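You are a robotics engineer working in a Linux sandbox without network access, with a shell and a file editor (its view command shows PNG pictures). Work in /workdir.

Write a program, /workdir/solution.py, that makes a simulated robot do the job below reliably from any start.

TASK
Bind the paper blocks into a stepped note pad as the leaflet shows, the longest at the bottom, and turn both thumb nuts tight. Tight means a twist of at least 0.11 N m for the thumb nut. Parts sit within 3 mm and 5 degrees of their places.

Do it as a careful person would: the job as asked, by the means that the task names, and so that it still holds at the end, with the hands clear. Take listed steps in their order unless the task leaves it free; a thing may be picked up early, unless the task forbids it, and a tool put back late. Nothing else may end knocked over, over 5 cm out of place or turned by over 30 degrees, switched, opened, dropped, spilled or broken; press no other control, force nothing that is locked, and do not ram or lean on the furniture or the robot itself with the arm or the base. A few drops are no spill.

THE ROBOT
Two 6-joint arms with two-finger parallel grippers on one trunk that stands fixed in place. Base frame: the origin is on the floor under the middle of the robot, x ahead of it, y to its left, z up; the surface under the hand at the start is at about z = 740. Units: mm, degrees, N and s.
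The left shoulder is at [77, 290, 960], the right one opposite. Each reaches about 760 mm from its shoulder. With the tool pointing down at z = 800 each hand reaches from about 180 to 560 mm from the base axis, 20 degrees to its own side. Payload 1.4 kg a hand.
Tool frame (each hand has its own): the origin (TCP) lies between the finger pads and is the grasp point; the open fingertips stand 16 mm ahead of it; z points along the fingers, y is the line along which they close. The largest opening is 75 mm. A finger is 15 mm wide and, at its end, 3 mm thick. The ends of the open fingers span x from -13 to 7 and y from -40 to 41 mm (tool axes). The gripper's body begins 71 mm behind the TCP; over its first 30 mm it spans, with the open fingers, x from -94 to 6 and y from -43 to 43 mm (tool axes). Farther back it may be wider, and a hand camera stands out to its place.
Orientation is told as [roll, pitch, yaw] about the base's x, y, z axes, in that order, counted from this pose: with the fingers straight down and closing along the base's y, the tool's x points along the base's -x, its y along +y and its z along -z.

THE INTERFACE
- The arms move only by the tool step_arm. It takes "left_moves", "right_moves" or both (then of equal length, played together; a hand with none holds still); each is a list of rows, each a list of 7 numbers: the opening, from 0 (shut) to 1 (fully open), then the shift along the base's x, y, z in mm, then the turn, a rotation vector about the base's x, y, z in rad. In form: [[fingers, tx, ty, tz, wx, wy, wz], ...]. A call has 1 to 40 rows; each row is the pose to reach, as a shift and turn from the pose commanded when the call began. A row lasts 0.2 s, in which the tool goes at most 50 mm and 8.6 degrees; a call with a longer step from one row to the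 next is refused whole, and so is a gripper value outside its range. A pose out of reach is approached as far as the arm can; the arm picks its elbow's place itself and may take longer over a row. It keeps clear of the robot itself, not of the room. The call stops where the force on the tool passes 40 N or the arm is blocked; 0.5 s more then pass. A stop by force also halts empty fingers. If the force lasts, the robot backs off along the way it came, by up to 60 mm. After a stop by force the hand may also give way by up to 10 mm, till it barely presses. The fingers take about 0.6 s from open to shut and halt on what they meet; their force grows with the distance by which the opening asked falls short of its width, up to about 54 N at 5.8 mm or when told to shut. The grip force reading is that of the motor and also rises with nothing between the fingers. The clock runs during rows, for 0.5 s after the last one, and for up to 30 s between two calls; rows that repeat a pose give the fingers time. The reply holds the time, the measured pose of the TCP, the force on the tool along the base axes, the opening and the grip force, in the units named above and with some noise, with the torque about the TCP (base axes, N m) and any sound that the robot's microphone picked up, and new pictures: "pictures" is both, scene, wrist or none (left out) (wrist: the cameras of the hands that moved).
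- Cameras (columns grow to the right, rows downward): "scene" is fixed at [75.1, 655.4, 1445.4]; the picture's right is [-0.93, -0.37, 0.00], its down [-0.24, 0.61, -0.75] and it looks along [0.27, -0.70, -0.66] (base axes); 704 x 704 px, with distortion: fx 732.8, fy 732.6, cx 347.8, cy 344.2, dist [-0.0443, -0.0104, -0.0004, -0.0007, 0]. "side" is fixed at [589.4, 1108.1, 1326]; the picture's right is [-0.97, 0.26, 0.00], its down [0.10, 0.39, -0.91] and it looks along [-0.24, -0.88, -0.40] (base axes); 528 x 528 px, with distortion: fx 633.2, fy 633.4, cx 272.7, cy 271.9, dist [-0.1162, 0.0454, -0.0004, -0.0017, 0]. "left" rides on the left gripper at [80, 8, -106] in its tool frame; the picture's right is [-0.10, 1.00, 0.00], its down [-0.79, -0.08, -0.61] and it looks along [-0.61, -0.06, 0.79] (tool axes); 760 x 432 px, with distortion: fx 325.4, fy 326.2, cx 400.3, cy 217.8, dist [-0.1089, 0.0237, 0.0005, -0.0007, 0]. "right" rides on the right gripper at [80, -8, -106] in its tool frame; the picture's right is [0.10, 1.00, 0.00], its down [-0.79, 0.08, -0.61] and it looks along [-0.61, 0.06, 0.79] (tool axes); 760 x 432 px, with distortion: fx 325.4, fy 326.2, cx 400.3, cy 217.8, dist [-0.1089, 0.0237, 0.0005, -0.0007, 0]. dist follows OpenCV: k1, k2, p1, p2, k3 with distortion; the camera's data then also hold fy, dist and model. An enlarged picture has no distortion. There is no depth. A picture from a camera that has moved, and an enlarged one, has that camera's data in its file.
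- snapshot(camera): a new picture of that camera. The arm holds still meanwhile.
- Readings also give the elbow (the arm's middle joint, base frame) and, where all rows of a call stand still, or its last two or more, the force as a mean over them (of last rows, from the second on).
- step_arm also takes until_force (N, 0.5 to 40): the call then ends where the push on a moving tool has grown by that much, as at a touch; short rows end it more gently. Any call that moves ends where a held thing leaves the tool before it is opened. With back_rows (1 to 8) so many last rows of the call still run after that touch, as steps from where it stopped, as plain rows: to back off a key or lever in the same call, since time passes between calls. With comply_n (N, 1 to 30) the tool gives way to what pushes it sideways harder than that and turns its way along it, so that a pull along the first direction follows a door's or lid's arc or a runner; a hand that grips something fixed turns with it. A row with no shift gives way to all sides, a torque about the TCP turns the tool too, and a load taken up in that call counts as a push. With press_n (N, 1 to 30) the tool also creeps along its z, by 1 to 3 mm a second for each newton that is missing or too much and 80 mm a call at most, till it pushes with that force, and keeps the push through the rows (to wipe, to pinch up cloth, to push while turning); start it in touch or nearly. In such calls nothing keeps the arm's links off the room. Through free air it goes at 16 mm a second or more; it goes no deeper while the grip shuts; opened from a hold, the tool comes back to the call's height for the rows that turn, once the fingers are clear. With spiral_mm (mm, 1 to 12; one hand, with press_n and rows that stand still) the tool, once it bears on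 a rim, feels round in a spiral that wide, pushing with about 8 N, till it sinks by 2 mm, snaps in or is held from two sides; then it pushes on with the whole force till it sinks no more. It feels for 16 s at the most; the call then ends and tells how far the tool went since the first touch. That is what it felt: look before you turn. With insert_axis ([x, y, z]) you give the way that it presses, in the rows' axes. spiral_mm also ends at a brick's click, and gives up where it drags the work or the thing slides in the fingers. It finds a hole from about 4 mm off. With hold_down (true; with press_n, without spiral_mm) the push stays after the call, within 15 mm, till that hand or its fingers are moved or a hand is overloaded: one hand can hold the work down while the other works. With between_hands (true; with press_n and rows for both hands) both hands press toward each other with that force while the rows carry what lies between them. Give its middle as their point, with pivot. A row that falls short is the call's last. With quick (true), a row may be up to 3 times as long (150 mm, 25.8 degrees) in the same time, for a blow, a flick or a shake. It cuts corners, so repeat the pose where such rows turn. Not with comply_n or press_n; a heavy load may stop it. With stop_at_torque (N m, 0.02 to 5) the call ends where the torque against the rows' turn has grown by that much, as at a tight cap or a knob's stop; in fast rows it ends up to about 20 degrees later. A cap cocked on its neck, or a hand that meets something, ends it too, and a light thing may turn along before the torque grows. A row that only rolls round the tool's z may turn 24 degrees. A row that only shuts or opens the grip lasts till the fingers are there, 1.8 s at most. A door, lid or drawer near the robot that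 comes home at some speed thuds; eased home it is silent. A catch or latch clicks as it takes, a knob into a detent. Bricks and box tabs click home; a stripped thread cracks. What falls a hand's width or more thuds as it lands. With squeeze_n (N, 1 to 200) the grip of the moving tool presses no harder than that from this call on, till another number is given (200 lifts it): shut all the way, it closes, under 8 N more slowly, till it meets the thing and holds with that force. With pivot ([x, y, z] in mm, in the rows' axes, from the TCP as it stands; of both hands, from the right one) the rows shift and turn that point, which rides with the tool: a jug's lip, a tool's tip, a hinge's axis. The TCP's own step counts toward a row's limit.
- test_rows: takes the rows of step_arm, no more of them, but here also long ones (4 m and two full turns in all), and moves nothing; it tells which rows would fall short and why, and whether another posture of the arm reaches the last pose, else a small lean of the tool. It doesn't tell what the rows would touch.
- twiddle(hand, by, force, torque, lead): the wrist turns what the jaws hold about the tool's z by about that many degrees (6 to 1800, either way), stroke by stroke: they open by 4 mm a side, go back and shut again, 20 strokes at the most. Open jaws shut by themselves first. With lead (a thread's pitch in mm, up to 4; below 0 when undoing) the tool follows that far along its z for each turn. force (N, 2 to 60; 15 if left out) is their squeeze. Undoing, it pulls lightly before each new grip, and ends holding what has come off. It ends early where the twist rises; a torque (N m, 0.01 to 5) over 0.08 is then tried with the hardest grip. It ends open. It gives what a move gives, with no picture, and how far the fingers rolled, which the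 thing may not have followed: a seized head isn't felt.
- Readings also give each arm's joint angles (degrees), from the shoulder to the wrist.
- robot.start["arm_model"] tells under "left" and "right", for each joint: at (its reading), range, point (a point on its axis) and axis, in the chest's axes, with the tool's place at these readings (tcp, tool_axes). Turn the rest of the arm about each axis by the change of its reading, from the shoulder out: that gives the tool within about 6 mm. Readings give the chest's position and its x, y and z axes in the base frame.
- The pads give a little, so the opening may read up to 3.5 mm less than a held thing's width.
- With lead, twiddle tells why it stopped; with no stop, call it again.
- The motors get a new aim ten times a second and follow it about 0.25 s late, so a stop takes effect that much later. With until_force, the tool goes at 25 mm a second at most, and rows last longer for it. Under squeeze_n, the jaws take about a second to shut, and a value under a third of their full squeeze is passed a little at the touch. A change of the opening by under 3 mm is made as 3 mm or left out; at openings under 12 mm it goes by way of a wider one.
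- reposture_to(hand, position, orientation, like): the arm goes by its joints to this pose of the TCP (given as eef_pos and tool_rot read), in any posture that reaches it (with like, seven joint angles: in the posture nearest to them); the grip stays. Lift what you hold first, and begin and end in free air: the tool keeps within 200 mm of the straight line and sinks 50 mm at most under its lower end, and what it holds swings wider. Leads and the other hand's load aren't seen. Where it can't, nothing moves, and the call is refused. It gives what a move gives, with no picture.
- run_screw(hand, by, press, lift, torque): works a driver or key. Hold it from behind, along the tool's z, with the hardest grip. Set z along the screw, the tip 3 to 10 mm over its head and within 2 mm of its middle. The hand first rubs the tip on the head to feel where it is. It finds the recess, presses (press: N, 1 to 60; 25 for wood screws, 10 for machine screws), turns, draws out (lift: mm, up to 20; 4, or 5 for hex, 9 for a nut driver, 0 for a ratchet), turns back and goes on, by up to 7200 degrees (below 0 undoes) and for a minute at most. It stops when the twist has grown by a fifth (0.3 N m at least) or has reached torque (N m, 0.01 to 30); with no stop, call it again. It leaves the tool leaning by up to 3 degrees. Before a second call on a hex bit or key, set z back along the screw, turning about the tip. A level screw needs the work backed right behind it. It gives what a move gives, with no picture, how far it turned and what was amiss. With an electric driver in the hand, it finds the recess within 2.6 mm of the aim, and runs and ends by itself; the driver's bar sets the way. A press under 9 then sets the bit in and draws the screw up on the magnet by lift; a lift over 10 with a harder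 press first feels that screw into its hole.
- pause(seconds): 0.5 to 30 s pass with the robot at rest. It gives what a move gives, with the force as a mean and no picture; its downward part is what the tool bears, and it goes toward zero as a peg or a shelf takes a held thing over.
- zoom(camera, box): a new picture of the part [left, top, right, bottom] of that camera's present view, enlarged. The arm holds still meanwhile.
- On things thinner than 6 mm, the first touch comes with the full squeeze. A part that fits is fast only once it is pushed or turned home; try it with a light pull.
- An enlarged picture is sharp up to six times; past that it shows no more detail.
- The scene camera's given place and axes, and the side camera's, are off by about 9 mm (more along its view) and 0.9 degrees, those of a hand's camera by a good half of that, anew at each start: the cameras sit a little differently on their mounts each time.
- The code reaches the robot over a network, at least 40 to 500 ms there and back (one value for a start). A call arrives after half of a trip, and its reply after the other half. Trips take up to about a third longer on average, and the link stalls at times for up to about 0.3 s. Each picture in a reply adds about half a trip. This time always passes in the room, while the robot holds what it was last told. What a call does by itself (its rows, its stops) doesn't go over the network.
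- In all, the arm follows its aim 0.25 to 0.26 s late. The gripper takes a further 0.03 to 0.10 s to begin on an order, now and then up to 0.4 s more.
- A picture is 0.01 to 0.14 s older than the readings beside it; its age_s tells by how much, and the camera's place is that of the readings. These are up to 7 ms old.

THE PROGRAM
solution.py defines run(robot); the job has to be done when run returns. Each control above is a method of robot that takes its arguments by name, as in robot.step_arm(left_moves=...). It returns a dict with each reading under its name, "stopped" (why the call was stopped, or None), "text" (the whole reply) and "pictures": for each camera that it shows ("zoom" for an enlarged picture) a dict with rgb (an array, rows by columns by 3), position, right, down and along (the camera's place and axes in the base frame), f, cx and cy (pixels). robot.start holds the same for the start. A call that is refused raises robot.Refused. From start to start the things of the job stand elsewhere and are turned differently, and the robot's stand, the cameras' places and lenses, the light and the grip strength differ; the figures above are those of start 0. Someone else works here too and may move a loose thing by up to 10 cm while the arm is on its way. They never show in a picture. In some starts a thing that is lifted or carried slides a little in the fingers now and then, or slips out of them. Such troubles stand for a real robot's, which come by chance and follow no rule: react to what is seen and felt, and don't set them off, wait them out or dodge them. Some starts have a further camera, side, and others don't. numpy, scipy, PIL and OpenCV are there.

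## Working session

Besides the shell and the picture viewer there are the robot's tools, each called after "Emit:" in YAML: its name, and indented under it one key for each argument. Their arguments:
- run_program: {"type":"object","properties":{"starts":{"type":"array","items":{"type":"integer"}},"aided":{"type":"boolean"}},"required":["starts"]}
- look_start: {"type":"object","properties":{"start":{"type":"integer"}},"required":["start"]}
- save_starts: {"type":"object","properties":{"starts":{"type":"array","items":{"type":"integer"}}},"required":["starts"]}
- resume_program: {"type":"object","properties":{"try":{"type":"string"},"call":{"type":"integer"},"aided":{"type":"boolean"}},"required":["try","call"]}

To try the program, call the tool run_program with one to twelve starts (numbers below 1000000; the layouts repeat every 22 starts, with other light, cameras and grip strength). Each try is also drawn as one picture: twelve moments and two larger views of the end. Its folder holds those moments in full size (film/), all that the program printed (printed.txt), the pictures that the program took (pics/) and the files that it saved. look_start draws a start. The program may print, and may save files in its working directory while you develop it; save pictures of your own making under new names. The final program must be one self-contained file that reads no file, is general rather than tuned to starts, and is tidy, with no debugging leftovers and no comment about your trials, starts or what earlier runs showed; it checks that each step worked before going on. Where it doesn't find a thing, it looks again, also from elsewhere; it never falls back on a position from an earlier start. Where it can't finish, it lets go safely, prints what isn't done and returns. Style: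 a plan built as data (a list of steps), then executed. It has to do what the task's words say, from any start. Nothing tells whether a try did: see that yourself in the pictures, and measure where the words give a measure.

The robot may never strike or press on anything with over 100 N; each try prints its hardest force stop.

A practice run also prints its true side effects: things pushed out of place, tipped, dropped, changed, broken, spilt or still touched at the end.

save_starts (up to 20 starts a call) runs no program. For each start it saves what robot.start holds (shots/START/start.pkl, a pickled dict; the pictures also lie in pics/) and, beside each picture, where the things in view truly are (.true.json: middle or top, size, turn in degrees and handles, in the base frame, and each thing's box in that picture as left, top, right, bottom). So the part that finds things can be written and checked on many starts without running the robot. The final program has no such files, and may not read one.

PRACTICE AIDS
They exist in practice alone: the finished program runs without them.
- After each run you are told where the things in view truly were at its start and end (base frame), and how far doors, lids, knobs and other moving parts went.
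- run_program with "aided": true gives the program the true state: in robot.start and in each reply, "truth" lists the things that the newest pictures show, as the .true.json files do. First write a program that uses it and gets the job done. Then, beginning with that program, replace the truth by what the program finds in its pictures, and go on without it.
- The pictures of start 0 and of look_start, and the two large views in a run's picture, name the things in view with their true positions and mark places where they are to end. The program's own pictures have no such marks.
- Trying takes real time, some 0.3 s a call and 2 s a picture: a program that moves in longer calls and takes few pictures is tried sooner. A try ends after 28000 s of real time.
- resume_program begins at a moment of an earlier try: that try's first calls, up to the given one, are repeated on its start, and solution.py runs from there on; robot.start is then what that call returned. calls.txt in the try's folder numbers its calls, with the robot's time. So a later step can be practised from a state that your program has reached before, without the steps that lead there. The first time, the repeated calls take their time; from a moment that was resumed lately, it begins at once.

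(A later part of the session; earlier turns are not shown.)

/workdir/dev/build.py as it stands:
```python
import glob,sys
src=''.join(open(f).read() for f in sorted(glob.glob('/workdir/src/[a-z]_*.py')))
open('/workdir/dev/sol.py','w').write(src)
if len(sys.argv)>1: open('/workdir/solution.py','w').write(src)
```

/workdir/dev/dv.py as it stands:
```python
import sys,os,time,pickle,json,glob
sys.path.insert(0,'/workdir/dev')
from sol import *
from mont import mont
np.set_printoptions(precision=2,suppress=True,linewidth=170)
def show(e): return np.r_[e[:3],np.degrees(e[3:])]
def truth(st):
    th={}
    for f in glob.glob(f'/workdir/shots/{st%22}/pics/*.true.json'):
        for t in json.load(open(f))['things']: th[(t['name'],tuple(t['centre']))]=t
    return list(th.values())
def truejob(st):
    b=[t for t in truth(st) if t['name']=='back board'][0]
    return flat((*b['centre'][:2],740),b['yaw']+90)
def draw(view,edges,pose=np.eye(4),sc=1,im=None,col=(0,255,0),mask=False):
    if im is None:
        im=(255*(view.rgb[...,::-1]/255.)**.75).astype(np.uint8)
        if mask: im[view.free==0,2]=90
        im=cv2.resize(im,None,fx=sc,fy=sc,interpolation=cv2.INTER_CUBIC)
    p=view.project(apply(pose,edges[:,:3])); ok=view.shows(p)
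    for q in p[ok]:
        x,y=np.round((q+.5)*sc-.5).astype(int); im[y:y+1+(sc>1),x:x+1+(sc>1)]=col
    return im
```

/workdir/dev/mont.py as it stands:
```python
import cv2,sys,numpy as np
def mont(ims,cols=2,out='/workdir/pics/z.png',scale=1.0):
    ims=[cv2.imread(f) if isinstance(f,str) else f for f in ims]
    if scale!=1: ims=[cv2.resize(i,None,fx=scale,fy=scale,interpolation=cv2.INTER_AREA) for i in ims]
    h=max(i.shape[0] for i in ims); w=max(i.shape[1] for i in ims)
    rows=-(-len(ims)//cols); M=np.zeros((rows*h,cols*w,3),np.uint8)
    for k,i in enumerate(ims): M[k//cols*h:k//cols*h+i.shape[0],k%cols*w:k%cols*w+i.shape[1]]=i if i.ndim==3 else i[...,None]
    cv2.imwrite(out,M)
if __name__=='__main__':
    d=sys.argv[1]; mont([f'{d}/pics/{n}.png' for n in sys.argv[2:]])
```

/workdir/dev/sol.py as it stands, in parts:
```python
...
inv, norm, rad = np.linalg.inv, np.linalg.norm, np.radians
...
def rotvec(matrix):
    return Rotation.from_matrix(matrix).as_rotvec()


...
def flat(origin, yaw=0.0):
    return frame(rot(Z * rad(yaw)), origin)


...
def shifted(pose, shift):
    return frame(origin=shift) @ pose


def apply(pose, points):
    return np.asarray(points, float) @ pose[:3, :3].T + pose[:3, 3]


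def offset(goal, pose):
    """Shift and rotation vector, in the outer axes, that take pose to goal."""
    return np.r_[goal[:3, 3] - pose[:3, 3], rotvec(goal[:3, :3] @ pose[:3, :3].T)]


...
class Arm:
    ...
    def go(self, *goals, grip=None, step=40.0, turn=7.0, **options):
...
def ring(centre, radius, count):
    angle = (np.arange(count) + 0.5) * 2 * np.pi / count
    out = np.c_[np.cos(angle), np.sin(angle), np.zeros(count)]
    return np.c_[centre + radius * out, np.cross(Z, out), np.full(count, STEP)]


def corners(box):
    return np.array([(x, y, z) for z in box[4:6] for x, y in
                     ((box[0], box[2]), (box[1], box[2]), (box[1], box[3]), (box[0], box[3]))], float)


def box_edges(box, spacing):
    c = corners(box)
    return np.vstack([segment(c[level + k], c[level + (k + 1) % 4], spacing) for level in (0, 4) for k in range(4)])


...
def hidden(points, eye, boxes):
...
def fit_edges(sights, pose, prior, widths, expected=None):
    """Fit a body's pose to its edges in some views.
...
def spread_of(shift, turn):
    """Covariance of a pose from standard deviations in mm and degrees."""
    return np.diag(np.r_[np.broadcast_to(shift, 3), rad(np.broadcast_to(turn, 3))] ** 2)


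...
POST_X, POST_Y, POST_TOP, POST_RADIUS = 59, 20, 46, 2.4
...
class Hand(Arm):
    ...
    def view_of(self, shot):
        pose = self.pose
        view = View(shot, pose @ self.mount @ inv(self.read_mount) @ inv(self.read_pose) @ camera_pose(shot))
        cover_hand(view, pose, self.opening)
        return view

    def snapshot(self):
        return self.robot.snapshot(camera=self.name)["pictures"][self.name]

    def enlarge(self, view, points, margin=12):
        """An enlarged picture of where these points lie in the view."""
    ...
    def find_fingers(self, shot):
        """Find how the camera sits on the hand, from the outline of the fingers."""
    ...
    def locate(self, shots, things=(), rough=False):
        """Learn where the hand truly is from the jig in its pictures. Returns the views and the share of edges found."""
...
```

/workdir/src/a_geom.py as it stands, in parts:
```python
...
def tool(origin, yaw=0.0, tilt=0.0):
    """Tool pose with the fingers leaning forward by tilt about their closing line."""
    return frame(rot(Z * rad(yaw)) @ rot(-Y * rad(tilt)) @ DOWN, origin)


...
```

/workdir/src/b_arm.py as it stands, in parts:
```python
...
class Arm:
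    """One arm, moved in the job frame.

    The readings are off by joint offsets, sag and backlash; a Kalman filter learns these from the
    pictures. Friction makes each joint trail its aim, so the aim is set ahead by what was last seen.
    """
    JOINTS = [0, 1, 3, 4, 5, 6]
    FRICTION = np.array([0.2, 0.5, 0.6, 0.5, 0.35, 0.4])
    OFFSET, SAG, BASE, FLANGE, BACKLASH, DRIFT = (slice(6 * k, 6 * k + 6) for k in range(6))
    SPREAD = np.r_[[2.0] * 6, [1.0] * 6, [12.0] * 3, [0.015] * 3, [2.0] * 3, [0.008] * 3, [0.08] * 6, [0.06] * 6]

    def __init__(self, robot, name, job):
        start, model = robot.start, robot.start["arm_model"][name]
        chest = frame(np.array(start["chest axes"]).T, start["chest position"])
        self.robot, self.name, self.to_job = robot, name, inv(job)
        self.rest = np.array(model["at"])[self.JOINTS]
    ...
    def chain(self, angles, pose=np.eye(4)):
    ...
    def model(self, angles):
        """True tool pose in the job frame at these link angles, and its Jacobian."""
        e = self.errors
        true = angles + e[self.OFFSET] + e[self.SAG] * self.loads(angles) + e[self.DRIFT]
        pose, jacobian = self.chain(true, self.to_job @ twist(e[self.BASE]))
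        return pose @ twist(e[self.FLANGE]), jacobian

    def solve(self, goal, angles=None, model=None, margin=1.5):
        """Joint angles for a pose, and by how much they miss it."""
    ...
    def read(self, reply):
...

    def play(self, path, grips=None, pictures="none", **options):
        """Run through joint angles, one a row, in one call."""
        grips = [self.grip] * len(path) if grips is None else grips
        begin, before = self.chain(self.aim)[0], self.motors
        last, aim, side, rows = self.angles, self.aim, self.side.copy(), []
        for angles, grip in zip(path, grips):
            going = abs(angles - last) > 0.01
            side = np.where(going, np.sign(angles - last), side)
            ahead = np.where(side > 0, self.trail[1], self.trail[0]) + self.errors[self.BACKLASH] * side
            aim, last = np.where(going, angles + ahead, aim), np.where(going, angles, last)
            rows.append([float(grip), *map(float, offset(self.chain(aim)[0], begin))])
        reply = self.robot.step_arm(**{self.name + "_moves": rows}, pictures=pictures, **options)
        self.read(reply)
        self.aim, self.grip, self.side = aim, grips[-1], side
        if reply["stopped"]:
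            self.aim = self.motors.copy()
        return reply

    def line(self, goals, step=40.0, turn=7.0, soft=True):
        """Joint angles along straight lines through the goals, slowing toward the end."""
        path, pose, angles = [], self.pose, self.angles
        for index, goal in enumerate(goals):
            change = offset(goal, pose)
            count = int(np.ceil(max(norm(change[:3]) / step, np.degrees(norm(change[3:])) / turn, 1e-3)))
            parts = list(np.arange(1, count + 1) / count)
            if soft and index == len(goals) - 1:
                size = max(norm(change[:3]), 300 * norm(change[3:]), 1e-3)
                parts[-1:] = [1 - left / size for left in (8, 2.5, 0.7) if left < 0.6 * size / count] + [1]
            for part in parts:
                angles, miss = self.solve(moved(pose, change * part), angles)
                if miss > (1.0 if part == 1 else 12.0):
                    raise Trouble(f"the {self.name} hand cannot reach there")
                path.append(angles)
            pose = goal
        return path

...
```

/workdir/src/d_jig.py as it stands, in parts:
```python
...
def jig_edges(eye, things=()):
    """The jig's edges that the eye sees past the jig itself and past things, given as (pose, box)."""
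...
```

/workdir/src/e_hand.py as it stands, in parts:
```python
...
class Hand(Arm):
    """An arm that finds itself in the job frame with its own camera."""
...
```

Emit:
run_program:
  starts: [1]

```text
start 1: the program ran to its end; ended at 19 s after 17 calls; force stops 0; side effects: none; picture: runs/012_start1/film.png
truly, at the start (base frame, mm): purple paper block middle [522.0, 113.0, 755.0], turned -89.0 degrees; blue paper block middle [526.0, -175.0, 755.0], turned -91.0 degrees; teal paper block middle [530.0, -95.0, 755.0], turned -89.0 degrees; green paper block middle [534.0, 196.0, 755.0], turned -91.0 degrees; yellow paper block middle [538.0, -259.0, 755.0], turned -89.0 degrees; orange paper block middle [385.0, 115.0, 755.0], turned -91.0 degrees; red paper block middle [389.0, -176.0, 755.0], turned -89.0 degrees; pink paper block middle [551.0, 287.0, 755.0], turned -91.0 degrees; front cover middle [397.0, 196.0, 755.0], turned -89.0 degrees; binding bar middle [361.0, -16.0, 742.0], turned -143.0 degrees; thumb nut middle [315.0, 48.0, 747.0], turned -88.0 degrees; thumb nut middle [301.0, -56.0, 747.0], turned -61.0 degrees; green tape roll middle [455.0, 400.0, 747.0], turned -90.0 degrees; back board middle [493.0, 10.0, 763.0], turned -90.0 degrees; blue tape roll middle [390.0, 475.0, 747.0], turned -90.0 degrees; red tape roll middle [552.0, 400.0, 747.0], turned -90.0 degrees
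truly, at the end (base frame, mm): purple paper block middle [522.0, 113.0, 755.0], turned -89.0 degrees; blue paper block middle [526.0, -175.0, 755.0], turned -91.0 degrees; teal paper block middle [530.0, -95.0, 755.0], turned -89.0 degrees; green paper block middle [534.0, 196.0, 755.0], turned -91.0 degrees; yellow paper block middle [538.0, -259.0, 755.0], turned -89.0 degrees; orange paper block middle [385.0, 115.0, 755.0], turned -91.0 degrees; red paper block middle [389.0, -176.0, 755.0], turned -89.0 degrees; pink paper block middle [551.0, 287.0, 755.0], turned -91.0 degrees; front cover middle [397.0, 196.0, 755.0], turned -89.0 degrees; binding bar middle [361.0, -16.0, 742.0], turned -143.0 degrees; thumb nut middle [315.0, 48.0, 747.0], turned -88.0 degrees; thumb nut middle [301.0, -56.0, 747.0], turned -61.0 degrees; back board middle [493.0, 10.0, 763.0], turned -90.0 degrees; leaflet middle [691.0, 10.0, 873.0], turned -90.0 degrees; green tape roll middle [455.0, 400.0, 747.0], turned -90.0 degrees; red tape roll middle [552.0, 400.0, 747.0], turned -90.0 degrees
6.4, 831.9] [-0.7, -28.6, 0.3] [ 35.8  50.6  67.1  38.  105.8  32.5] [ 0.32 -0.36  0.23 -0.05 -0.1  -0.01]
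pause [505.9, 6.4, 831.9] [-0.7, -28.6, 0.3] [ 35.8  50.6  67.1  38.  105.8  32.5] [ 0.32 -0.36  0.23 -0.05 -0.1  -0.01]
pause [505.9, 6.3, 831.9] [-0.7, -28.7, 0.3] [ 35.8  50.6  67.1  38.  105.8  32.5] [ 0.32 -0.26  0.23 -0.05 -0.   -0.01]
zero [505.9, 6.3, 831.9] [-0.7, -28.7, 0.3] [ 35.8  50.6  67.1  38.  105.8  32.5] [ 0.32 -0.26  0.23 -0.05 -0.   -0.01]
zero [505.9, 6.3, 831.9] [-0.7, -28.7, 0.3] [ 35.8  50.6  67.1  38.  105.8  32.5] [ 0.32 -0.26  0.23 -0.05 -0.   -0.01]
zero [505.9, 6.3, 831.9] [-0.7, -28.7, 0.3] [ 35.8  50.6  67.1  38.  105.8  32.5] [ 0.32 -0.26  0.23 -0.05 -0.   -0.01]
zero [505.9, 6.2, 831.9] [-0.7, -28.7, 0.3] [ 35.8  50.6  67.1  38.  105.8  32.5] [ 0.32 -0.16  0.23 -0.05 -0.   -0.01]
j2 [505.8, 5.7, 832.0] [-0.8, -28.8, 0.3] [ 35.9  50.5  67.3  37.9 105.9  32.6] [-0.26 -0.03  0.09  0.06  0.04  0.07]
j2 [505.9, 7.1, 830.1] [-0.4, -28.6, 0.2] [ 35.8  50.8  67.2  38.  106.   32.5] [-0.15 -0.   -0.23  0.01  0.03  0.03]
j2 [504.8, 7.8, 827.3] [-0.2, -28.2, 0.2] [ 35.8  51.   67.3  38.  105.9  32.6] [-0.   -0.45  0.2  -0.11 -0.07 -0.02]
j2 [505.1, 8.4, 827.1] [-0.2, -28.3, 0.2] [ 35.7  51.   67.5  37.9 106.   32.5] [-0.15  0.42 -0.52  0.07  0.05  0.03]
j2 [503.9, 8.3, 823.4] [0.4, -28.1, -0.1] [ 35.9  51.5  67.4  38.  106.3  32.5] [-0.36  0.32 -0.74  0.05  0.1  -0.03]
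j2 [503.9, 8.8, 822.3] [0.4, -28.0, -0.1] [ 35.9  51.6  67.3  38.  106.3  32.5] [-0.13 -0.34  0.    0.05 -0.   -0.03]
j2 [503.7, 8.9, 820.2] [0.6, -27.8, 0.0] [ 35.9  51.9  67.2  38.  106.3  32.6] [-0.09 -0.4  -0.04 -0.05 -0.04 -0.14]
j2 [503.9, 9.7, 818.4] [0.7, -27.6, -0.1] [ 35.8  52.1  67.2  38.  106.3  32.6] [-0.18 -0.14 -0.02 -0.03 -0.08  0.02]
time: 19.4
left_eef_pos: [503.9, 9.7, 818.4]
left_tool_rot: [0.7, -27.6, -0.1]
left_wrist_force: [-2.7, 2.1, 0.2]
left_torque: [0.01, -0.02, 0.05]
left_opening: 75.0
left_finger_force: 0.1
left_joint angles: [35.8, 52.1, 0.0, 67.2, 38.0, 106.3, 32.6]
left_elbow: [244.9, 166.0, 1122.0]
right_eef_pos: [292.3, -261.6, 938.2]
right_tool_rot: [-0.4, 0.0, -0.2]
right_wrist_force: [0.7, 0.8, 0.0]
right_torque: [-0.01, 0.0, 0.0]
right_opening: 75.0
right_finger_force: 0.0
right_joint angles: [8.1, 2.3, 0.0, 111.8, 65.9, 90.4, 8.3]
right_elbow: [90.2, -296.0, 1223.8]
left joints allow a turn about the tool's z of: [150.0, -80.0]
chest position: [-0.0, -0.0, 959.8]
chest axes: [[1.0, 0.0, 0.0], [0.0, 1.0, 0.0], [0.0, 0.0, 1.0]]
```

```bash
cd /workdir; cat > /workdir/solution.py <<'EOF'
import sys; sys.path.insert(0,'/workdir/dev')
from dv import *
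def run(robot):
    job=truejob(1)
    L,R=Hand(robot,'left',job),Hand(robot,'right',job)
    R.go(tool((-200,-270,200))); h=L
    r=h.go(tool((10,0,90),0,28)); log={}
    def series(name,calls,**k):
        out=[]
        for rows in calls:
            r=robot.step_arm(left_moves=[[1.,*map(float,x)] for x in rows],pictures='none',**k); h.read(r)
            out.append(np.r_[r['left_eef_pos'],r['left_tool_rot'],h.motors])
        out=np.array(out); log[name]=out; d=np.diff(out,axis=0)
        print(name,'mean',d.mean(0)[:3],'std',d.std(0))
    e=np.eye(6)
    series('tiny',[[e[2]*.01*(-1)**i] for i in range(12)])
    series('0.3alt',[[e[2]*.3*(-1)**i] for i in range(12)])
    series('pre',[[-e[2]*3,-e[2]*5,-e[2]*6]]*3)
    series('down.3',[[-e[2]*.3]]*14)
    series('down1',[[-e[2]*1]]*12)
    series('down1x4rows',[[-e[2]*.25*(i+1) for i in range(4)]]*12)
    series('down1hold',[[-e[2]]*4]*10)
    series('up1',[[e[2]*1]]*24)
    series('y.5',[[e[1]*.5]]*24)
    pickle.dump(log,open('log.pkl','wb'))
    for n in ('down.3','up1','y.5'): print(n,' | '.join('%.1f %.1f %.1f'%tuple(o[:3]-log[n][0,:3]) for o in log[n]))
EOF
```

```text
(no output)
```

Emit:
run_program:
  starts: [1]

```text
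start 1: the program ran to its end; ended at 131 s after 125 calls; force stops 0; side effects: none; picture: runs/013_start1/film.png
truly, at the start (base frame, mm): purple paper block middle [522.0, 113.0, 755.0], turned -89.0 degrees; blue paper block middle [526.0, -175.0, 755.0], turned -91.0 degrees; teal paper block middle [530.0, -95.0, 755.0], turned -89.0 degrees; green paper block middle [534.0, 196.0, 755.0], turned -91.0 degrees; yellow paper block middle [538.0, -259.0, 755.0], turned -89.0 degrees; orange paper block middle [385.0, 115.0, 755.0], turned -91.0 degrees; red paper block middle [389.0, -176.0, 755.0], turned -89.0 degrees; pink paper block middle [551.0, 287.0, 755.0], turned -91.0 degrees; front cover middle [397.0, 196.0, 755.0], turned -89.0 degrees; binding bar middle [361.0, -16.0, 742.0], turned -143.0 degrees; thumb nut middle [315.0, 48.0, 747.0], turned -88.0 degrees; thumb nut middle [301.0, -56.0, 747.0], turned -61.0 degrees; green tape roll middle [455.0, 400.0, 747.0], turned -90.0 degrees; back board middle [493.0, 10.0, 763.0], turned -90.0 degrees; blue tape roll middle [390.0, 475.0, 747.0], turned -90.0 degrees; red tape roll middle [552.0, 400.0, 747.0], turned -90.0 degrees
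truly, at the end (base frame, mm): purple paper block middle [522.0, 113.0, 755.0], turned -89.0 degrees; blue paper block middle [526.0, -175.0, 755.0], turned -91.0 degrees; teal paper block middle [530.0, -95.0, 755.0], turned -89.0 degrees; green paper block middle [534.0, 196.0, 755.0], turned -91.0 degrees; yellow paper block middle [538.0, -259.0, 755.0], turned -89.0 degrees; orange paper block middle [385.0, 115.0, 755.0], turned -91.0 degrees; red paper block middle [389.0, -176.0, 755.0], turned -89.0 degrees; pink paper block middle [551.0, 287.0, 755.0], turned -91.0 degrees; front cover middle [397.0, 196.0, 755.0], turned -89.0 degrees; binding bar middle [361.0, -16.0, 742.0], turned -143.0 degrees; thumb nut middle [315.0, 48.0, 747.0], turned -88.0 degrees; thumb nut middle [301.0, -56.0, 747.0], turned -61.0 degrees; back board middle [493.0, 10.0, 763.0], turned -90.0 degrees; leaflet middle [691.0, 10.0, 873.0], turned -90.0 degrees; green tape roll middle [455.0, 400.0, 747.0], turned -90.0 degrees; red tape roll middle [552.0, 400.0, 747.0], turned -90.0 degrees
tiny mean [ 0.09  0.01 -0.02] std [0.29 0.1  0.09 0.06 0.06 0.03 0.   0.04 0.03 0.03 0.07 0.04]
0.3alt mean [ 0.01 -0.06  0.05] std [0.22 0.21 0.09 0.   0.05 0.04 0.03 0.03 0.05 0.06 0.03 0.03]
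pre mean [-0.75  0.35 -6.3 ] std [0.15 0.45 0.7  0.05 0.15 0.   0.05 0.11 0.08 0.12 0.06 0.  ]
down.3 mean [ 0.02 -0.04 -0.32] std [0.18 0.34 0.49 0.05 0.06 0.03 0.03 0.09 0.18 0.16 0.04 0.03]
down1 mean [ 0.06  0.06 -0.97] std [0.4  0.36 0.88 0.06 0.07 0.06 0.05 0.1  0.13 0.15 0.03 0.04]
down1x4rows mean [-0.02  0.05 -0.93] std [0.42 0.51 0.83 0.05 0.06 0.06 0.05 0.12 0.18 0.14 0.03 0.06]
down1hold mean [-0.13  0.06 -1.14] std [0.42 0.32 0.91 0.04 0.06 0.06 0.02 0.11 0.19 0.13 0.05 0.05]
up1 mean [-0.06  0.05  0.66] std [0.42 0.51 0.93 0.09 0.1  0.05 0.06 0.12 0.14 0.15 0.05 0.07]
y.5 mean [-0.01  0.46  0.07] std [0.35 0.56 0.45 0.04 0.05 0.04 0.05 0.13 0.23 0.16 0.04 0.07]
down.3 0.0 0.0 0.0 | 0.1 0.8 -1.6 | -0.1 0.6 -1.9 | 0.1 1.0 -2.4 | 0.0 0.5 -2.2 | 0.5 -0.1 -2.9 | 0.3 -0.3 -3.4 | 0.3 -0.3 -3.4 | 0.2 -0.3 -3.4 | 0.2 -0.3 -3.4 | 0.3 -0.4 -4.3 | 0.3 -0.5 -4.1 | 0.2 -0.5 -4.2 | 0.2 -0.5 -4.2
up1 0.0 0.0 0.0 | 0.0 0.0 0.0 | 0.0 -0.2 0.5 | 0.0 0.0 0.3 | 0.2 0.3 0.2 | 0.6 1.0 0.3 | 0.1 0.8 0.3 | 0.3 1.1 0.3 | -0.1 1.4 0.3 | -0.5 0.1 2.3 | -0.9 0.9 2.3 | -1.1 1.6 2.6 | -1.0 0.9 4.2 | -0.3 0.6 6.3 | -0.5 0.8 5.9 | -1.2 0.8 6.7 | -0.5 1.5 7.0 | -0.6 1.5 8.9 | -1.5 1.2 8.0 | -1.2 1.1 9.9 | -1.2 1.3 10.2 | -0.8 1.9 11.9 | -1.5 1.9 12.7 | -1.3 1.1 15.1
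y.5 0.0 0.0 0.0 | 0.1 0.0 0.1 | 0.1 0.0 0.1 | 0.1 0.0 0.2 | 0.1 0.0 0.2 | 0.3 0.3 0.3 | 0.1 1.4 1.7 | -0.3 1.2 1.2 | 0.3 2.2 1.7 | -0.1 3.2 1.3 | -0.1 3.2 1.3 | -0.5 5.0 1.7 | -0.4 5.0 1.7 | -0.1 4.9 1.5 | -0.2 6.1 1.9 | -0.2 6.1 1.9 | -0.2 6.1 1.9 | -0.7 7.5 0.9 | -0.1 8.1 1.3 | 0.7 9.0 1.3 | 0.7 9.2 0.9 | 0.2 10.0 1.6 | -0.3 10.6 1.7 | -0.3 10.6 1.7
```

```bash
cd /workdir/src
python3 - <<'EOF'
s=open('b_arm.py').read()
a=s.index('    def play(self'); b=s.index('    def line(self')
s=s[:a]+'''    def play(self, path, grips=None, free=True, pictures="none", **options):
        """Run through joint angles, one a row, in one call. free: nothing but friction holds the arm back."""
        grips = [self.grip] * len(path) if grips is None else grips
        begin, last, side, rows = self.chain(self.aim)[0], self.angles, self.side, []
        aim, gone = self.motors + self.trail.mean(0), np.zeros(6, bool)
        for angles, grip in zip(path, grips):
            going = abs(angles - last) > 0.01
            side, gone = np.where(going, np.sign(angles - last), side), gone | going
            ahead = np.where(side > 0, self.trail[1], self.trail[0]) + self.errors[self.BACKLASH] * side
            aim, last = np.where(going, angles + ahead, aim), np.where(going, angles, last)
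            rows.append([float(grip), *map(float, offset(self.chain(aim)[0], begin))])
        reply = self.robot.step_arm(**{self.name + "_moves": rows}, pictures=pictures, **options)
        self.read(reply)
        self.aim, self.grip, self.side = aim, grips[-1], side
        if reply["stopped"]:
            self.aim = self.motors.copy()
        elif free:
            short = 0.4 * np.clip(last - self.angles, -0.6, 0.6) * gone
            self.trail += np.array([np.where(side > 0, 0.2, 1), np.where(side > 0, 1, 0.2)]) * short
        return reply

    def nudge(self, point, target, step=2.5, **options):
        """Bring a point that rides with the tool to a nearby target, with the wrist held as it is."""
        path, angles, begin = [], self.angles, apply(self.pose, point)
        count = int(norm(target - begin) / step) + 1
        for part in np.arange(1, count + 1) / count:
            for _ in range(2):
                pose, jacobian = self.model(angles)
                lever = jacobian[:3, :3] + np.cross(jacobian[3:, :3].T, pose[:3, :3] @ point).T
                miss = begin + part * (target - begin) - apply(pose, point)
                angles = angles + np.r_[np.linalg.solve(lever, miss), 0, 0, 0]
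            path.append(angles)
        idle = np.r_[abs(angles - self.angles)[:3] * norm(lever, axis=0) < 0.15, [True] * 3]
        return self.play([np.where(idle, self.angles, angles) for angles in path], **options)

    def settle(self, goal, point=np.zeros(3), within=(0.6, 0.6, 1.0), degrees=0.8, tries=6):
        """Correct the pose till a point that rides with the tool is where the goal puts it."""
        for attempt in range(tries):
            if attempt < 2 and np.degrees(norm(offset(goal, self.pose)[3:])) > degrees:
                self.go(goal)
            elif (abs(apply(goal, point) - apply(self.pose, point)) > within).any():
                self.nudge(point, apply(goal, point))
            else:
                return True
        return False

'''+s[b:]
s=s.replace("FRICTION = np.array([0.2, 0.5, 0.6, 0.5, 0.35, 0.4])","FRICTION = np.array([0.17, 0.55, 0.25, 0.35, 0.35, 0.3])")
open('b_arm.py','w').write(s)
EOF
cat > f_parts.py <<'EOF'


# ---------------------------------------------------------------- the parts
# A part's frame: origin in the middle of its underside, x toward its holes, z up.

HOLE_RADIUS, HOLE_INSET, WIDTH = 3.25, 10.5, 56


class Plate:
    """A paper block, the cover or the bar: a flat box with two holes."""

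    def __init__(self, name, length, thickness):
        self.name, self.length, self.thickness = name, length, thickness
        self.box = (-length / 2, length / 2, -WIDTH / 2, WIDTH / 2, 0, thickness)
        self.holes = np.array([max(length / 2 - HOLE_INSET, 0) if length > 30 else 0, 0, 0])
        self.pose = None

    def edges(self, eye):
        rims = [ring(self.holes + (0, y, self.thickness), HOLE_RADIUS, 12) for y in (POST_Y, -POST_Y)]
        edges = np.vstack([box_edges(self.box, 1.5)] + rims)
        return edges[~hidden(edges[:, :3], eye, self.box)]


def fit_part(part, views, pose, prior, widths=(3, 2, 1.5, 1, 0.7), expected=None):
    """Fit a part's pose to views. Returns the pose and the share of its edges that were found."""
    sights = [(view, part.edges(apply(inv(pose), view.pose[:3, 3]))) for view in views]
    pose, _, share = fit_edges(sights, pose, prior, widths, expected)
    return pose, share
EOF
cd ..; python3 dev/build.py
cat >> dev/dv.py <<'EOF'
NAMES=[('purple paper block',134,3),('blue paper block',126,3),('teal paper block',118,3),('green paper block',110,3),('yellow paper block',102,3),('orange paper block',94,3),('red paper block',86,3),('pink paper block',78,3),('front cover',70,2),('binding bar',22,5)]
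def trueparts(st):
    J=inv(truejob(st)); out=[]
    for n,l,t in NAMES:
        p=Plate(n,l,t); T=[x for x in truth(st) if x['name']==n][0]
        p.pose=J@flat((*T['centre'][:2],754 if l>30 else 740.85),T['yaw']+90); out.append(p)
    return out
def calib(robot,st):
    job=truejob(st); L,R=Hand(robot,'left',job),Hand(robot,'right',job)
    for h,s in ((R,-1),(L,1)):
        h.go(tool((-100,s*120,170),0,10)); sh=h.snapshot()
        f=h.find_fingers(sh); v,share=h.locate([sh],rough=True)
        h.go(tool((-60,s*60,110),-s*20,25)); v,share2=h.locate([h.snapshot()]); print(h.name,'fingers %.2f jig %.2f %.2f'%(f,share,share2))
        h.go(tool((-100,s*120,170),0,10),tool((-200,s*270,200)))
    return L,R
def keep(name,*objs):
    rb=[o.robot for o in objs if hasattr(o,'robot')]
    for o in objs:
        if hasattr(o,'robot'): o.robot=None; o.reply=None
    pickle.dump(objs,open(name,'wb'))
    for o in objs:
        if hasattr(o,'robot'): o.robot=rb[0]
EOF
cat > solution.py <<'EOF'
import sys; sys.path.insert(0,'/workdir/dev')
from dv import *
def run(robot):
    L,R=calib(robot,1); parts=trueparts(1); ims=[]; log=[]
    level=8
    for part in parts[:3]:
        h=L if part.pose[1,3]>0 else R; s=1 if h is L else -1
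        things=[(p.pose,p.box) for p in parts]
        tilt=24; gx=45-part.pose[0,3]-5
        G=tool((gx,0,16*np.cos(rad(tilt))+5.2*np.sin(rad(tilt))-4.5),0,tilt)
        h.go(shifted(part.pose@G,(-60,0,90)),shifted(part.pose@G,Z*30),grip=.93)
        sh=h.snapshot(); vs,share=h.locate([sh],things)
        p0=part.pose; part.pose,sp=fit_part(part,vs,part.pose,spread_of((3,3,.5),(.5,.5,3)))
        print(part.name,'hover %.2f %.2f'%(share,sp),show(offset(part.pose,p0)))
        ims.append(draw(vs[0],part.edges(apply(inv(part.pose),vs[0].pose[:3,3])),part.pose))
        h.go(part.pose@G); print(' arrive',show(offset(part.pose@G,h.pose)),h.settle(part.pose@G),show(offset(part.pose@G,h.pose)))
        r=h.play([h.angles]*2,[0,0],squeeze_n=10); print(' grip',h.opening,r[h.name+'_finger_force'])
        hold=inv(h.pose)@part.pose
        def look(tag):
            nonlocal hold
            sh=h.snapshot(); v=h.view_of(sh); P=h.pose@hold
            z=h.enlarge(v,apply(P,np.r_[corners(part.box)[[1,2,5,6]],[part.holes-(40,0,0)]]),30)
            vs,share=h.locate([sh,z],[(p.pose,p.box) for p in parts if p is not part]+[(P,part.box)])
            P,sp=fit_part(part,vs,h.pose@hold,spread_of(2,2)); new=inv(h.pose)@P
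            print(' ',tag,'%.2f %.2f'%(share,sp),'slip',show(offset(inv(hold)@new,np.eye(4))),'holes',apply(P,part.holes),np.degrees(rotvec(P[:3,:3])))
            hold=new; log.append((part,tag,vs,P)); return vs,P
        vs,P=look('grasp')
        h.go(shifted(h.pose,Z*45))
        goal=lambda z:flat(np.array([POST_X,0,z])-part.holes)@inv(hold)
        h.go(goal(60),goal(53)); 
        for k in range(4):
            ok=h.settle(goal(50.5),apply(hold,part.holes),(.35,.35,1.2))
            vs,P=look('above %d'%ok); e=apply(P,part.holes)-(POST_X,0,0)
            if abs(e[:2]).max()<.5: break
        ims.append(draw(vs[1],part.edges(apply(inv(P),vs[1].pose[:3,3])),P))
        h.nudge(apply(hold,part.holes),np.array([POST_X,0,41]),step=1.5,free=False); vs,P=look('in')
        ims.append(draw(vs[1],part.edges(apply(inv(P),vs[1].pose[:3,3])),P))
        r=h.go(goal(level+6.5),step=5,free=False); print(' force',r[h.name+'_wrist_force']); vs,P=look('down')
        h.play([h.angles]*2,[.93]*2); h.go(shifted(h.pose,Z*55))
        part.pose=flat(np.array([POST_X,0,level])-part.holes); level+=3
        vs,share=h.locate([h.snapshot()],[(p.pose,p.box) for p in parts]); P,sp=fit_part(part,vs,part.pose,spread_of(2,2))
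        print('  placed %.2f'%sp,show(offset(P,part.pose)),'trail',h.trail.ravel()); ims.append(draw(vs[0],part.edges(apply(inv(P),vs[0].pose[:3,3])),P))
        h.go(tool((-100,s*120,170),0,10),tool((-200,s*270,200)))
    mont(ims[:8],out='m.png'); pickle.dump(log,open('log.pkl','wb'))
EOF
```

```text
(no output)
```

Emit:
run_program:
  starts: [1]

```text
start 1: the program ran to its end; ended at 133 s after 117 calls; force stops 0; side effects: none; picture: runs/014_start1/film.png
truly, at the start (base frame, mm): purple paper block middle [522.0, 113.0, 755.0], turned -89.0 degrees; blue paper block middle [526.0, -175.0, 755.0], turned -91.0 degrees; teal paper block middle [530.0, -95.0, 755.0], turned -89.0 degrees; green paper block middle [534.0, 196.0, 755.0], turned -91.0 degrees; yellow paper block middle [538.0, -259.0, 755.0], turned -89.0 degrees; orange paper block middle [385.0, 115.0, 755.0], turned -91.0 degrees; red paper block middle [389.0, -176.0, 755.0], turned -89.0 degrees; pink paper block middle [551.0, 287.0, 755.0], turned -91.0 degrees; front cover middle [397.0, 196.0, 755.0], turned -89.0 degrees; binding bar middle [361.0, -16.0, 742.0], turned -143.0 degrees; thumb nut middle [315.0, 48.0, 747.0], turned -88.0 degrees; thumb nut middle [301.0, -56.0, 747.0], turned -61.0 degrees; green tape roll middle [455.0, 400.0, 747.0], turned -90.0 degrees; back board middle [493.0, 10.0, 763.0], turned -90.0 degrees; blue tape roll middle [390.0, 475.0, 747.0], turned -90.0 degrees; red tape roll middle [552.0, 400.0, 747.0], turned -90.0 degrees
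truly, at the end (base frame, mm): purple paper block middle [496.0, 9.0, 749.0], turned -90.0 degrees; blue paper block middle [527.0, -173.0, 755.0], turned -91.0 degrees; teal paper block middle [530.0, -93.0, 755.0], turned -89.0 degrees; green paper block middle [534.0, 196.0, 755.0], turned -91.0 degrees; yellow paper block middle [538.0, -259.0, 755.0], turned -89.0 degrees; orange paper block middle [385.0, 115.0, 755.0], turned -91.0 degrees; red paper block middle [389.0, -176.0, 755.0], turned -89.0 degrees; pink paper block middle [551.0, 287.0, 755.0], turned -91.0 degrees; front cover middle [397.0, 196.0, 755.0], turned -89.0 degrees; binding bar middle [361.0, -16.0, 742.0], turned -143.0 degrees; thumb nut middle [315.0, 48.0, 747.0], turned -88.0 degrees; thumb nut middle [301.0, -56.0, 747.0], turned -61.0 degrees; green tape roll middle [455.0, 400.0, 747.0], turned -90.0 degrees; blue tape roll middle [390.0, 475.0, 747.0], turned -90.0 degrees; wooden core middle [479.0, 472.0, 761.0], turned -90.0 degrees; red tape roll middle [552.0, 400.0, 747.0], turned -90.0 degrees
  0.09  0.79  0.18] holes [ 84.83 104.97  14.15] [0.23 0.76 0.91]
  above 0 0.60 0.73 slip [ 1.24  1.54 -1.13 -0.04 -1.08  0.22] holes [60.3   1.89 50.7 ] [ 0.48 -1.01 -0.1 ]
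  above 1 0.61 0.72 slip [ 0.33 -0.15  0.98 -0.12 -0.11 -0.05] holes [59.19 -0.49 51.17] [-0.07 -0.3  -0.1 ]
  in 0.63 0.75 slip [ 0.14  0.07 -0.15  0.    0.06 -0.02] holes [59.67  1.22 41.18] [ 0.31  0.23 -0.06]
 force [-0.9, -0.4, 0.4]
  down 0.57 0.69 slip [ 0.02 -0.07  0.18  0.04 -0.1   0.08] holes [59.52 -0.64 16.44] [-0.05  0.14  0.15]
  placed 0.80 [ 0.3  -0.81  0.03 -0.03 -0.29 -0.19] trail [-0.16 -0.71  0.18 -0.55 -0.34 -0.19  0.13  0.35  0.11  0.15  0.25  0.31]
blue paper block hover 0.36 0.43 [ 4.14 -4.68 -1.85 -0.25  1.04 -0.06]
 arrive [-1.69 -1.46 -2.72  0.    0.45 -0.03] True [-0.35 -0.58 -0.88  0.14  0.25  0.2 ]
 grip 55.4 0.1
  grasp 0.27 0.29 slip [-1.15 -0.57  0.6   1.91  0.68  0.  ] holes [  91.16 -191.92   13.78] [ 1.57  1.42 -1.17]
  above 1 0.28 0.29 slip [-2.81  0.37  3.72 -0.97  2.62 -0.17] holes [58.06  1.21 50.64] [-0.57  2.9  -0.9 ]
  above 1 0.27 0.34 slip [-0.42  0.6   0.48 -2.28  0.66 -0.58] holes [59.13 -0.18 51.94] [-2.26  0.8  -0.72]
  in 0.27 0.14 slip [ 0.63 -0.71  0.29 -0.56  0.72  1.25] holes [61.13  0.04 38.41] [-3.26  2.18  0.68]
 force [1.3, 0.9, -0.9]
  down 0.26 0.38 slip [ 2.13  0.71 -1.47 -3.11  0.65 -0.74] holes [63.94  1.09 18.14] [-2.91  0.24 -0.81]
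  placed 0.67 [ 4.5  -2.97 -0.55 -1.55  1.15 -0.93] trail [-0.21 -0.44 -0.38 -0.55 -0.44 -0.34  0.1   0.64  0.18  0.32  0.33  0.08]
teal paper block hover 0.25 0.47 [-1.13 -2.45  1.    0.02  0.06  0.02]
 arrive [-0.39  0.39 -0.15  0.18  0.1  -0.12] True [-0.39  0.39 -0.15  0.18  0.1  -0.12]
 grip 46.6 0.1
  grasp 0.32 0.40 slip [ 0.4   0.46  0.3  -1.17  2.02 -0.69] holes [  85.21 -103.04   16.05] [-1.03  1.8   0.62]
  above 1 0.19 0.23 slip [-3.64 -0.21  2.45  0.71  1.75  0.42] holes [55.27 -0.1  51.79] [0.32 2.03 1.04]
  above 0 0.23 0.24 slip [ 1.15 -0.33 -0.21 -0.91  0.48  0.59] holes [61.14  1.16 51.93] [-1.08  0.45  0.43]
  above 0 0.24 0.25 slip [-0.27  0.26  0.8  -1.59  0.92 -0.37] holes [58.55  0.12 50.76] [-1.49  0.78 -0.3 ]
  in 0.24 0.23 slip [-0.5   0.28  1.3  -0.84  2.27  0.25] holes [58.76 -0.28 43.47] [-2.61  3.45 -0.14]
 force [1.7, 1.3, 1.1]
  down 0.25 0.31 slip [ 2.51  0.69 -1.4  -1.06 -0.34 -1.46] holes [60.73 -0.55 18.65] [-1.16 -0.22 -1.4 ]
  placed 0.58 [ 3.52 -2.35 -2.12 -0.46  2.22  0.27] trail [-0.05 -0.47 -0.25 -0.25 -0.27 -0.18  0.09  0.22  0.08  0.42  0.43  0.24]
```

```bash
cd /workdir; head -7 runs/014_start1/printed.txt
```

```text
right fingers 0.47 jig 0.31 0.28
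left fingers 0.62 jig 0.53 0.57
purple paper block hover 0.74 0.77 [-0.07  0.56  0.19  0.11 -0.13 -0.33]
 arrive [ 0.67 -0.81  2.26 -0.15 -0.28 -0.08] True [ 0.52  0.16  0.81 -0.14 -0.08 -0.1 ]
 grip 55.7 17.8
  grasp 0.67 0.49 slip [-0.26  0.    0.88  0.09  0.79  0.18] holes [ 84.83 104.97  14.15] [0.23 0.76 0.91]
  above 0 0.60 0.73 slip [ 1.24  1.54 -1.13 -0.04 -1.08  0.22] holes [60.3   1.89 50.7 ] [ 0.48 -1.01 -0.1 ]
```

View /workdir/runs/014_start1/m.png

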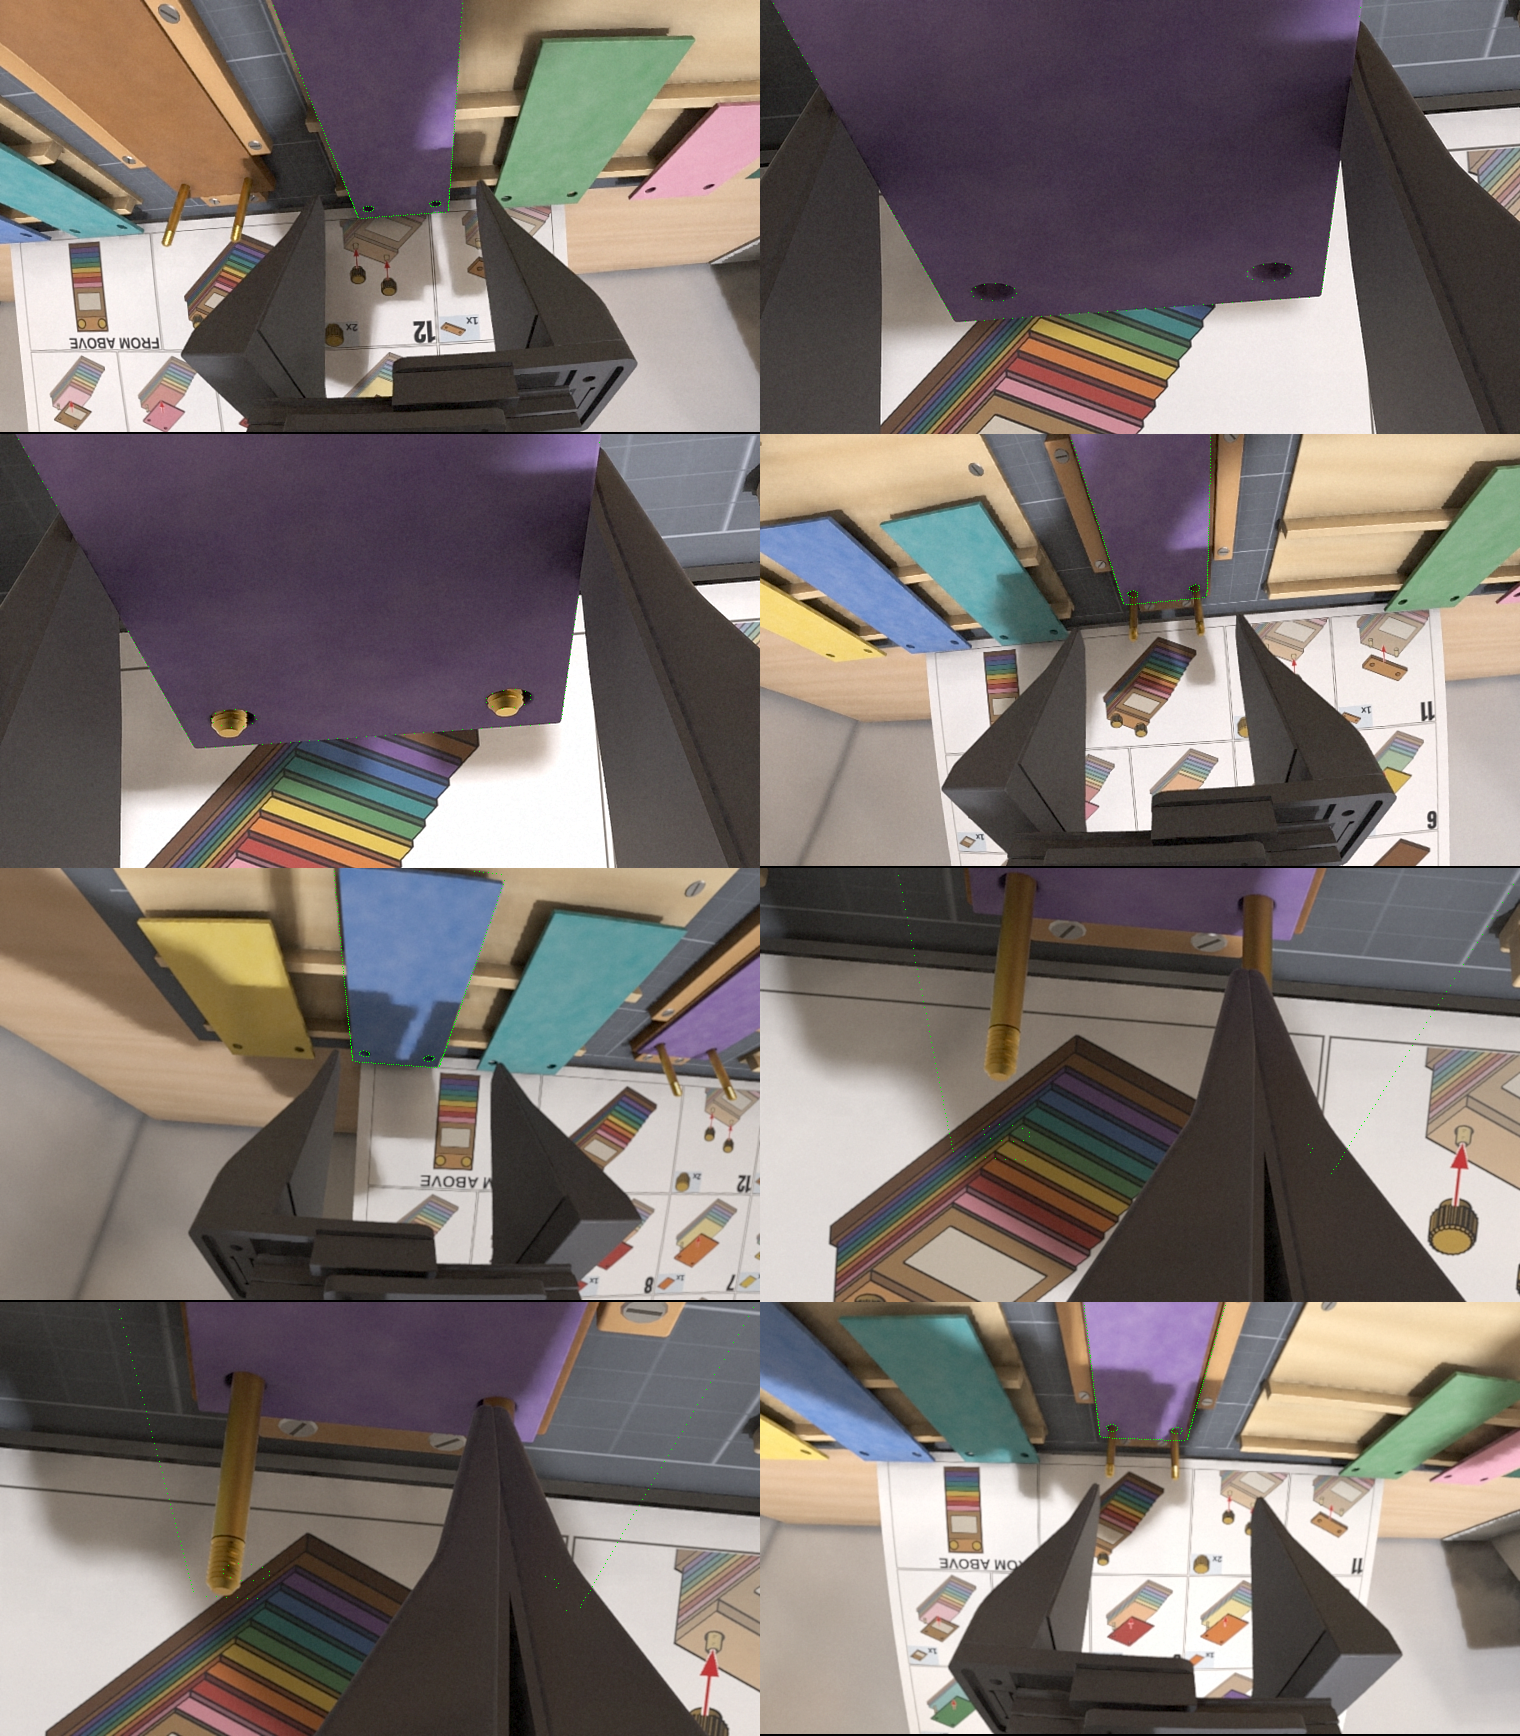

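```bash
cd /workdir; df -h . | tail -1; du -sh runs; cat >> dev/dv.py <<'EOF'
class Rec:
    """records replies (without pixels) for offline replay"""
    def __init__(s,robot):
        s.robot=robot; s.start=robot.start; s.Refused=robot.Refused; s.f=open('rec.pkl','wb'); pickle.dump(robot.start,s.f)
    def __getattr__(s,name):
        def call(**k):
            try: r=getattr(s.robot,name)(**k)
            except s.Refused as e:
                pickle.dump((name,k,str(e)),s.f); s.f.flush(); raise
            q=dict(r); q['pictures']={c:{**p,'rgb':int(p['rgb'][::7,::7].sum())} for c,p in r.get('pictures',{}).items()}
            pickle.dump((name,k,q),s.f); s.f.flush(); return r
        return call
class End(Exception): pass
class Replay:
    class Refused(Exception): pass
    def __init__(s,d):
        s.d=d=glob.glob(f'/workdir/runs/{d}*')[0]; f=open(d+'/rec.pkl','rb'); s.start=pickle.load(f); s.log=[]; s.i=0
        try:
            while 1: s.log.append(pickle.load(f))
        except EOFError: pass
        s.files=[x for x in sorted(glob.glob(d+'/pics/*.png'),key=lambda x:int(os.path.basename(x).split('_')[0])) if not os.path.basename(x).startswith('000_')]
        s.map={}; k=0
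        for i,(n,a,r) in enumerate(s.log):
            if isinstance(r,dict):
                for c in r['pictures']:
                    while k<len(s.files) and not s.files[k].endswith('_'+c+'.png'): k+=1
                    if k<len(s.files): s.map[i,c]=s.files[k]; k+=1
    def get(s,i):
        n,a,r=s.log[i]; r=dict(r); r['pictures']={c:{**p,'rgb':cv2.imread(s.map[i,c])[...,::-1].copy()} for c,p in r['pictures'].items()}
        for c,p in r['pictures'].items(): assert int(p['rgb'][::7,::7].sum())==s.log[i][2]['pictures'][c]['rgb']
        return r
    def __getattr__(s,name):
        def call(**k):
            if s.i>=len(s.log) or s.log[s.i][0]!=name: raise End(f'{s.i}: {name}')
            s.i+=1
            if isinstance(s.log[s.i-1][2],str): raise s.Refused(s.log[s.i-1][2])
            return s.get(s.i-1)
        return call
EOF
cat > solution.py <<'EOF'
import sys; sys.path.insert(0,'/workdir/dev')
from dv import *
def run(robot):
    robot=Rec(robot); st=int(os.getcwd().split('start')[-1]); job=truejob(st); L,R=Hand(robot,'left',job),Hand(robot,'right',job); ims=[]
    for h,s in ((R,-1),(L,1)):
        h.go(tool((-100,s*120,170),0,10)); sh=h.snapshot()
        f=h.find_fingers(sh); v,share=h.locate([sh],rough=True)
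        ims.append(draw(v[0],jig_edges(v[0].pose[:3,3]),mask=True))
        h.go(tool((-60,s*60,110),-s*20,25)); v,share2=h.locate([h.snapshot()]); print(h.name,'fingers %.2f jig %.2f %.2f'%(f,share,share2),show(offset(h.mount,h.read_mount)))
        h.go(tool((-100,s*120,170),0,10),tool((-200,s*270,200)))
    mont(ims,out='m.png')
EOF
```

```text
/dev/vda        252G  2.3G   79G   3% /
563M	runs
```

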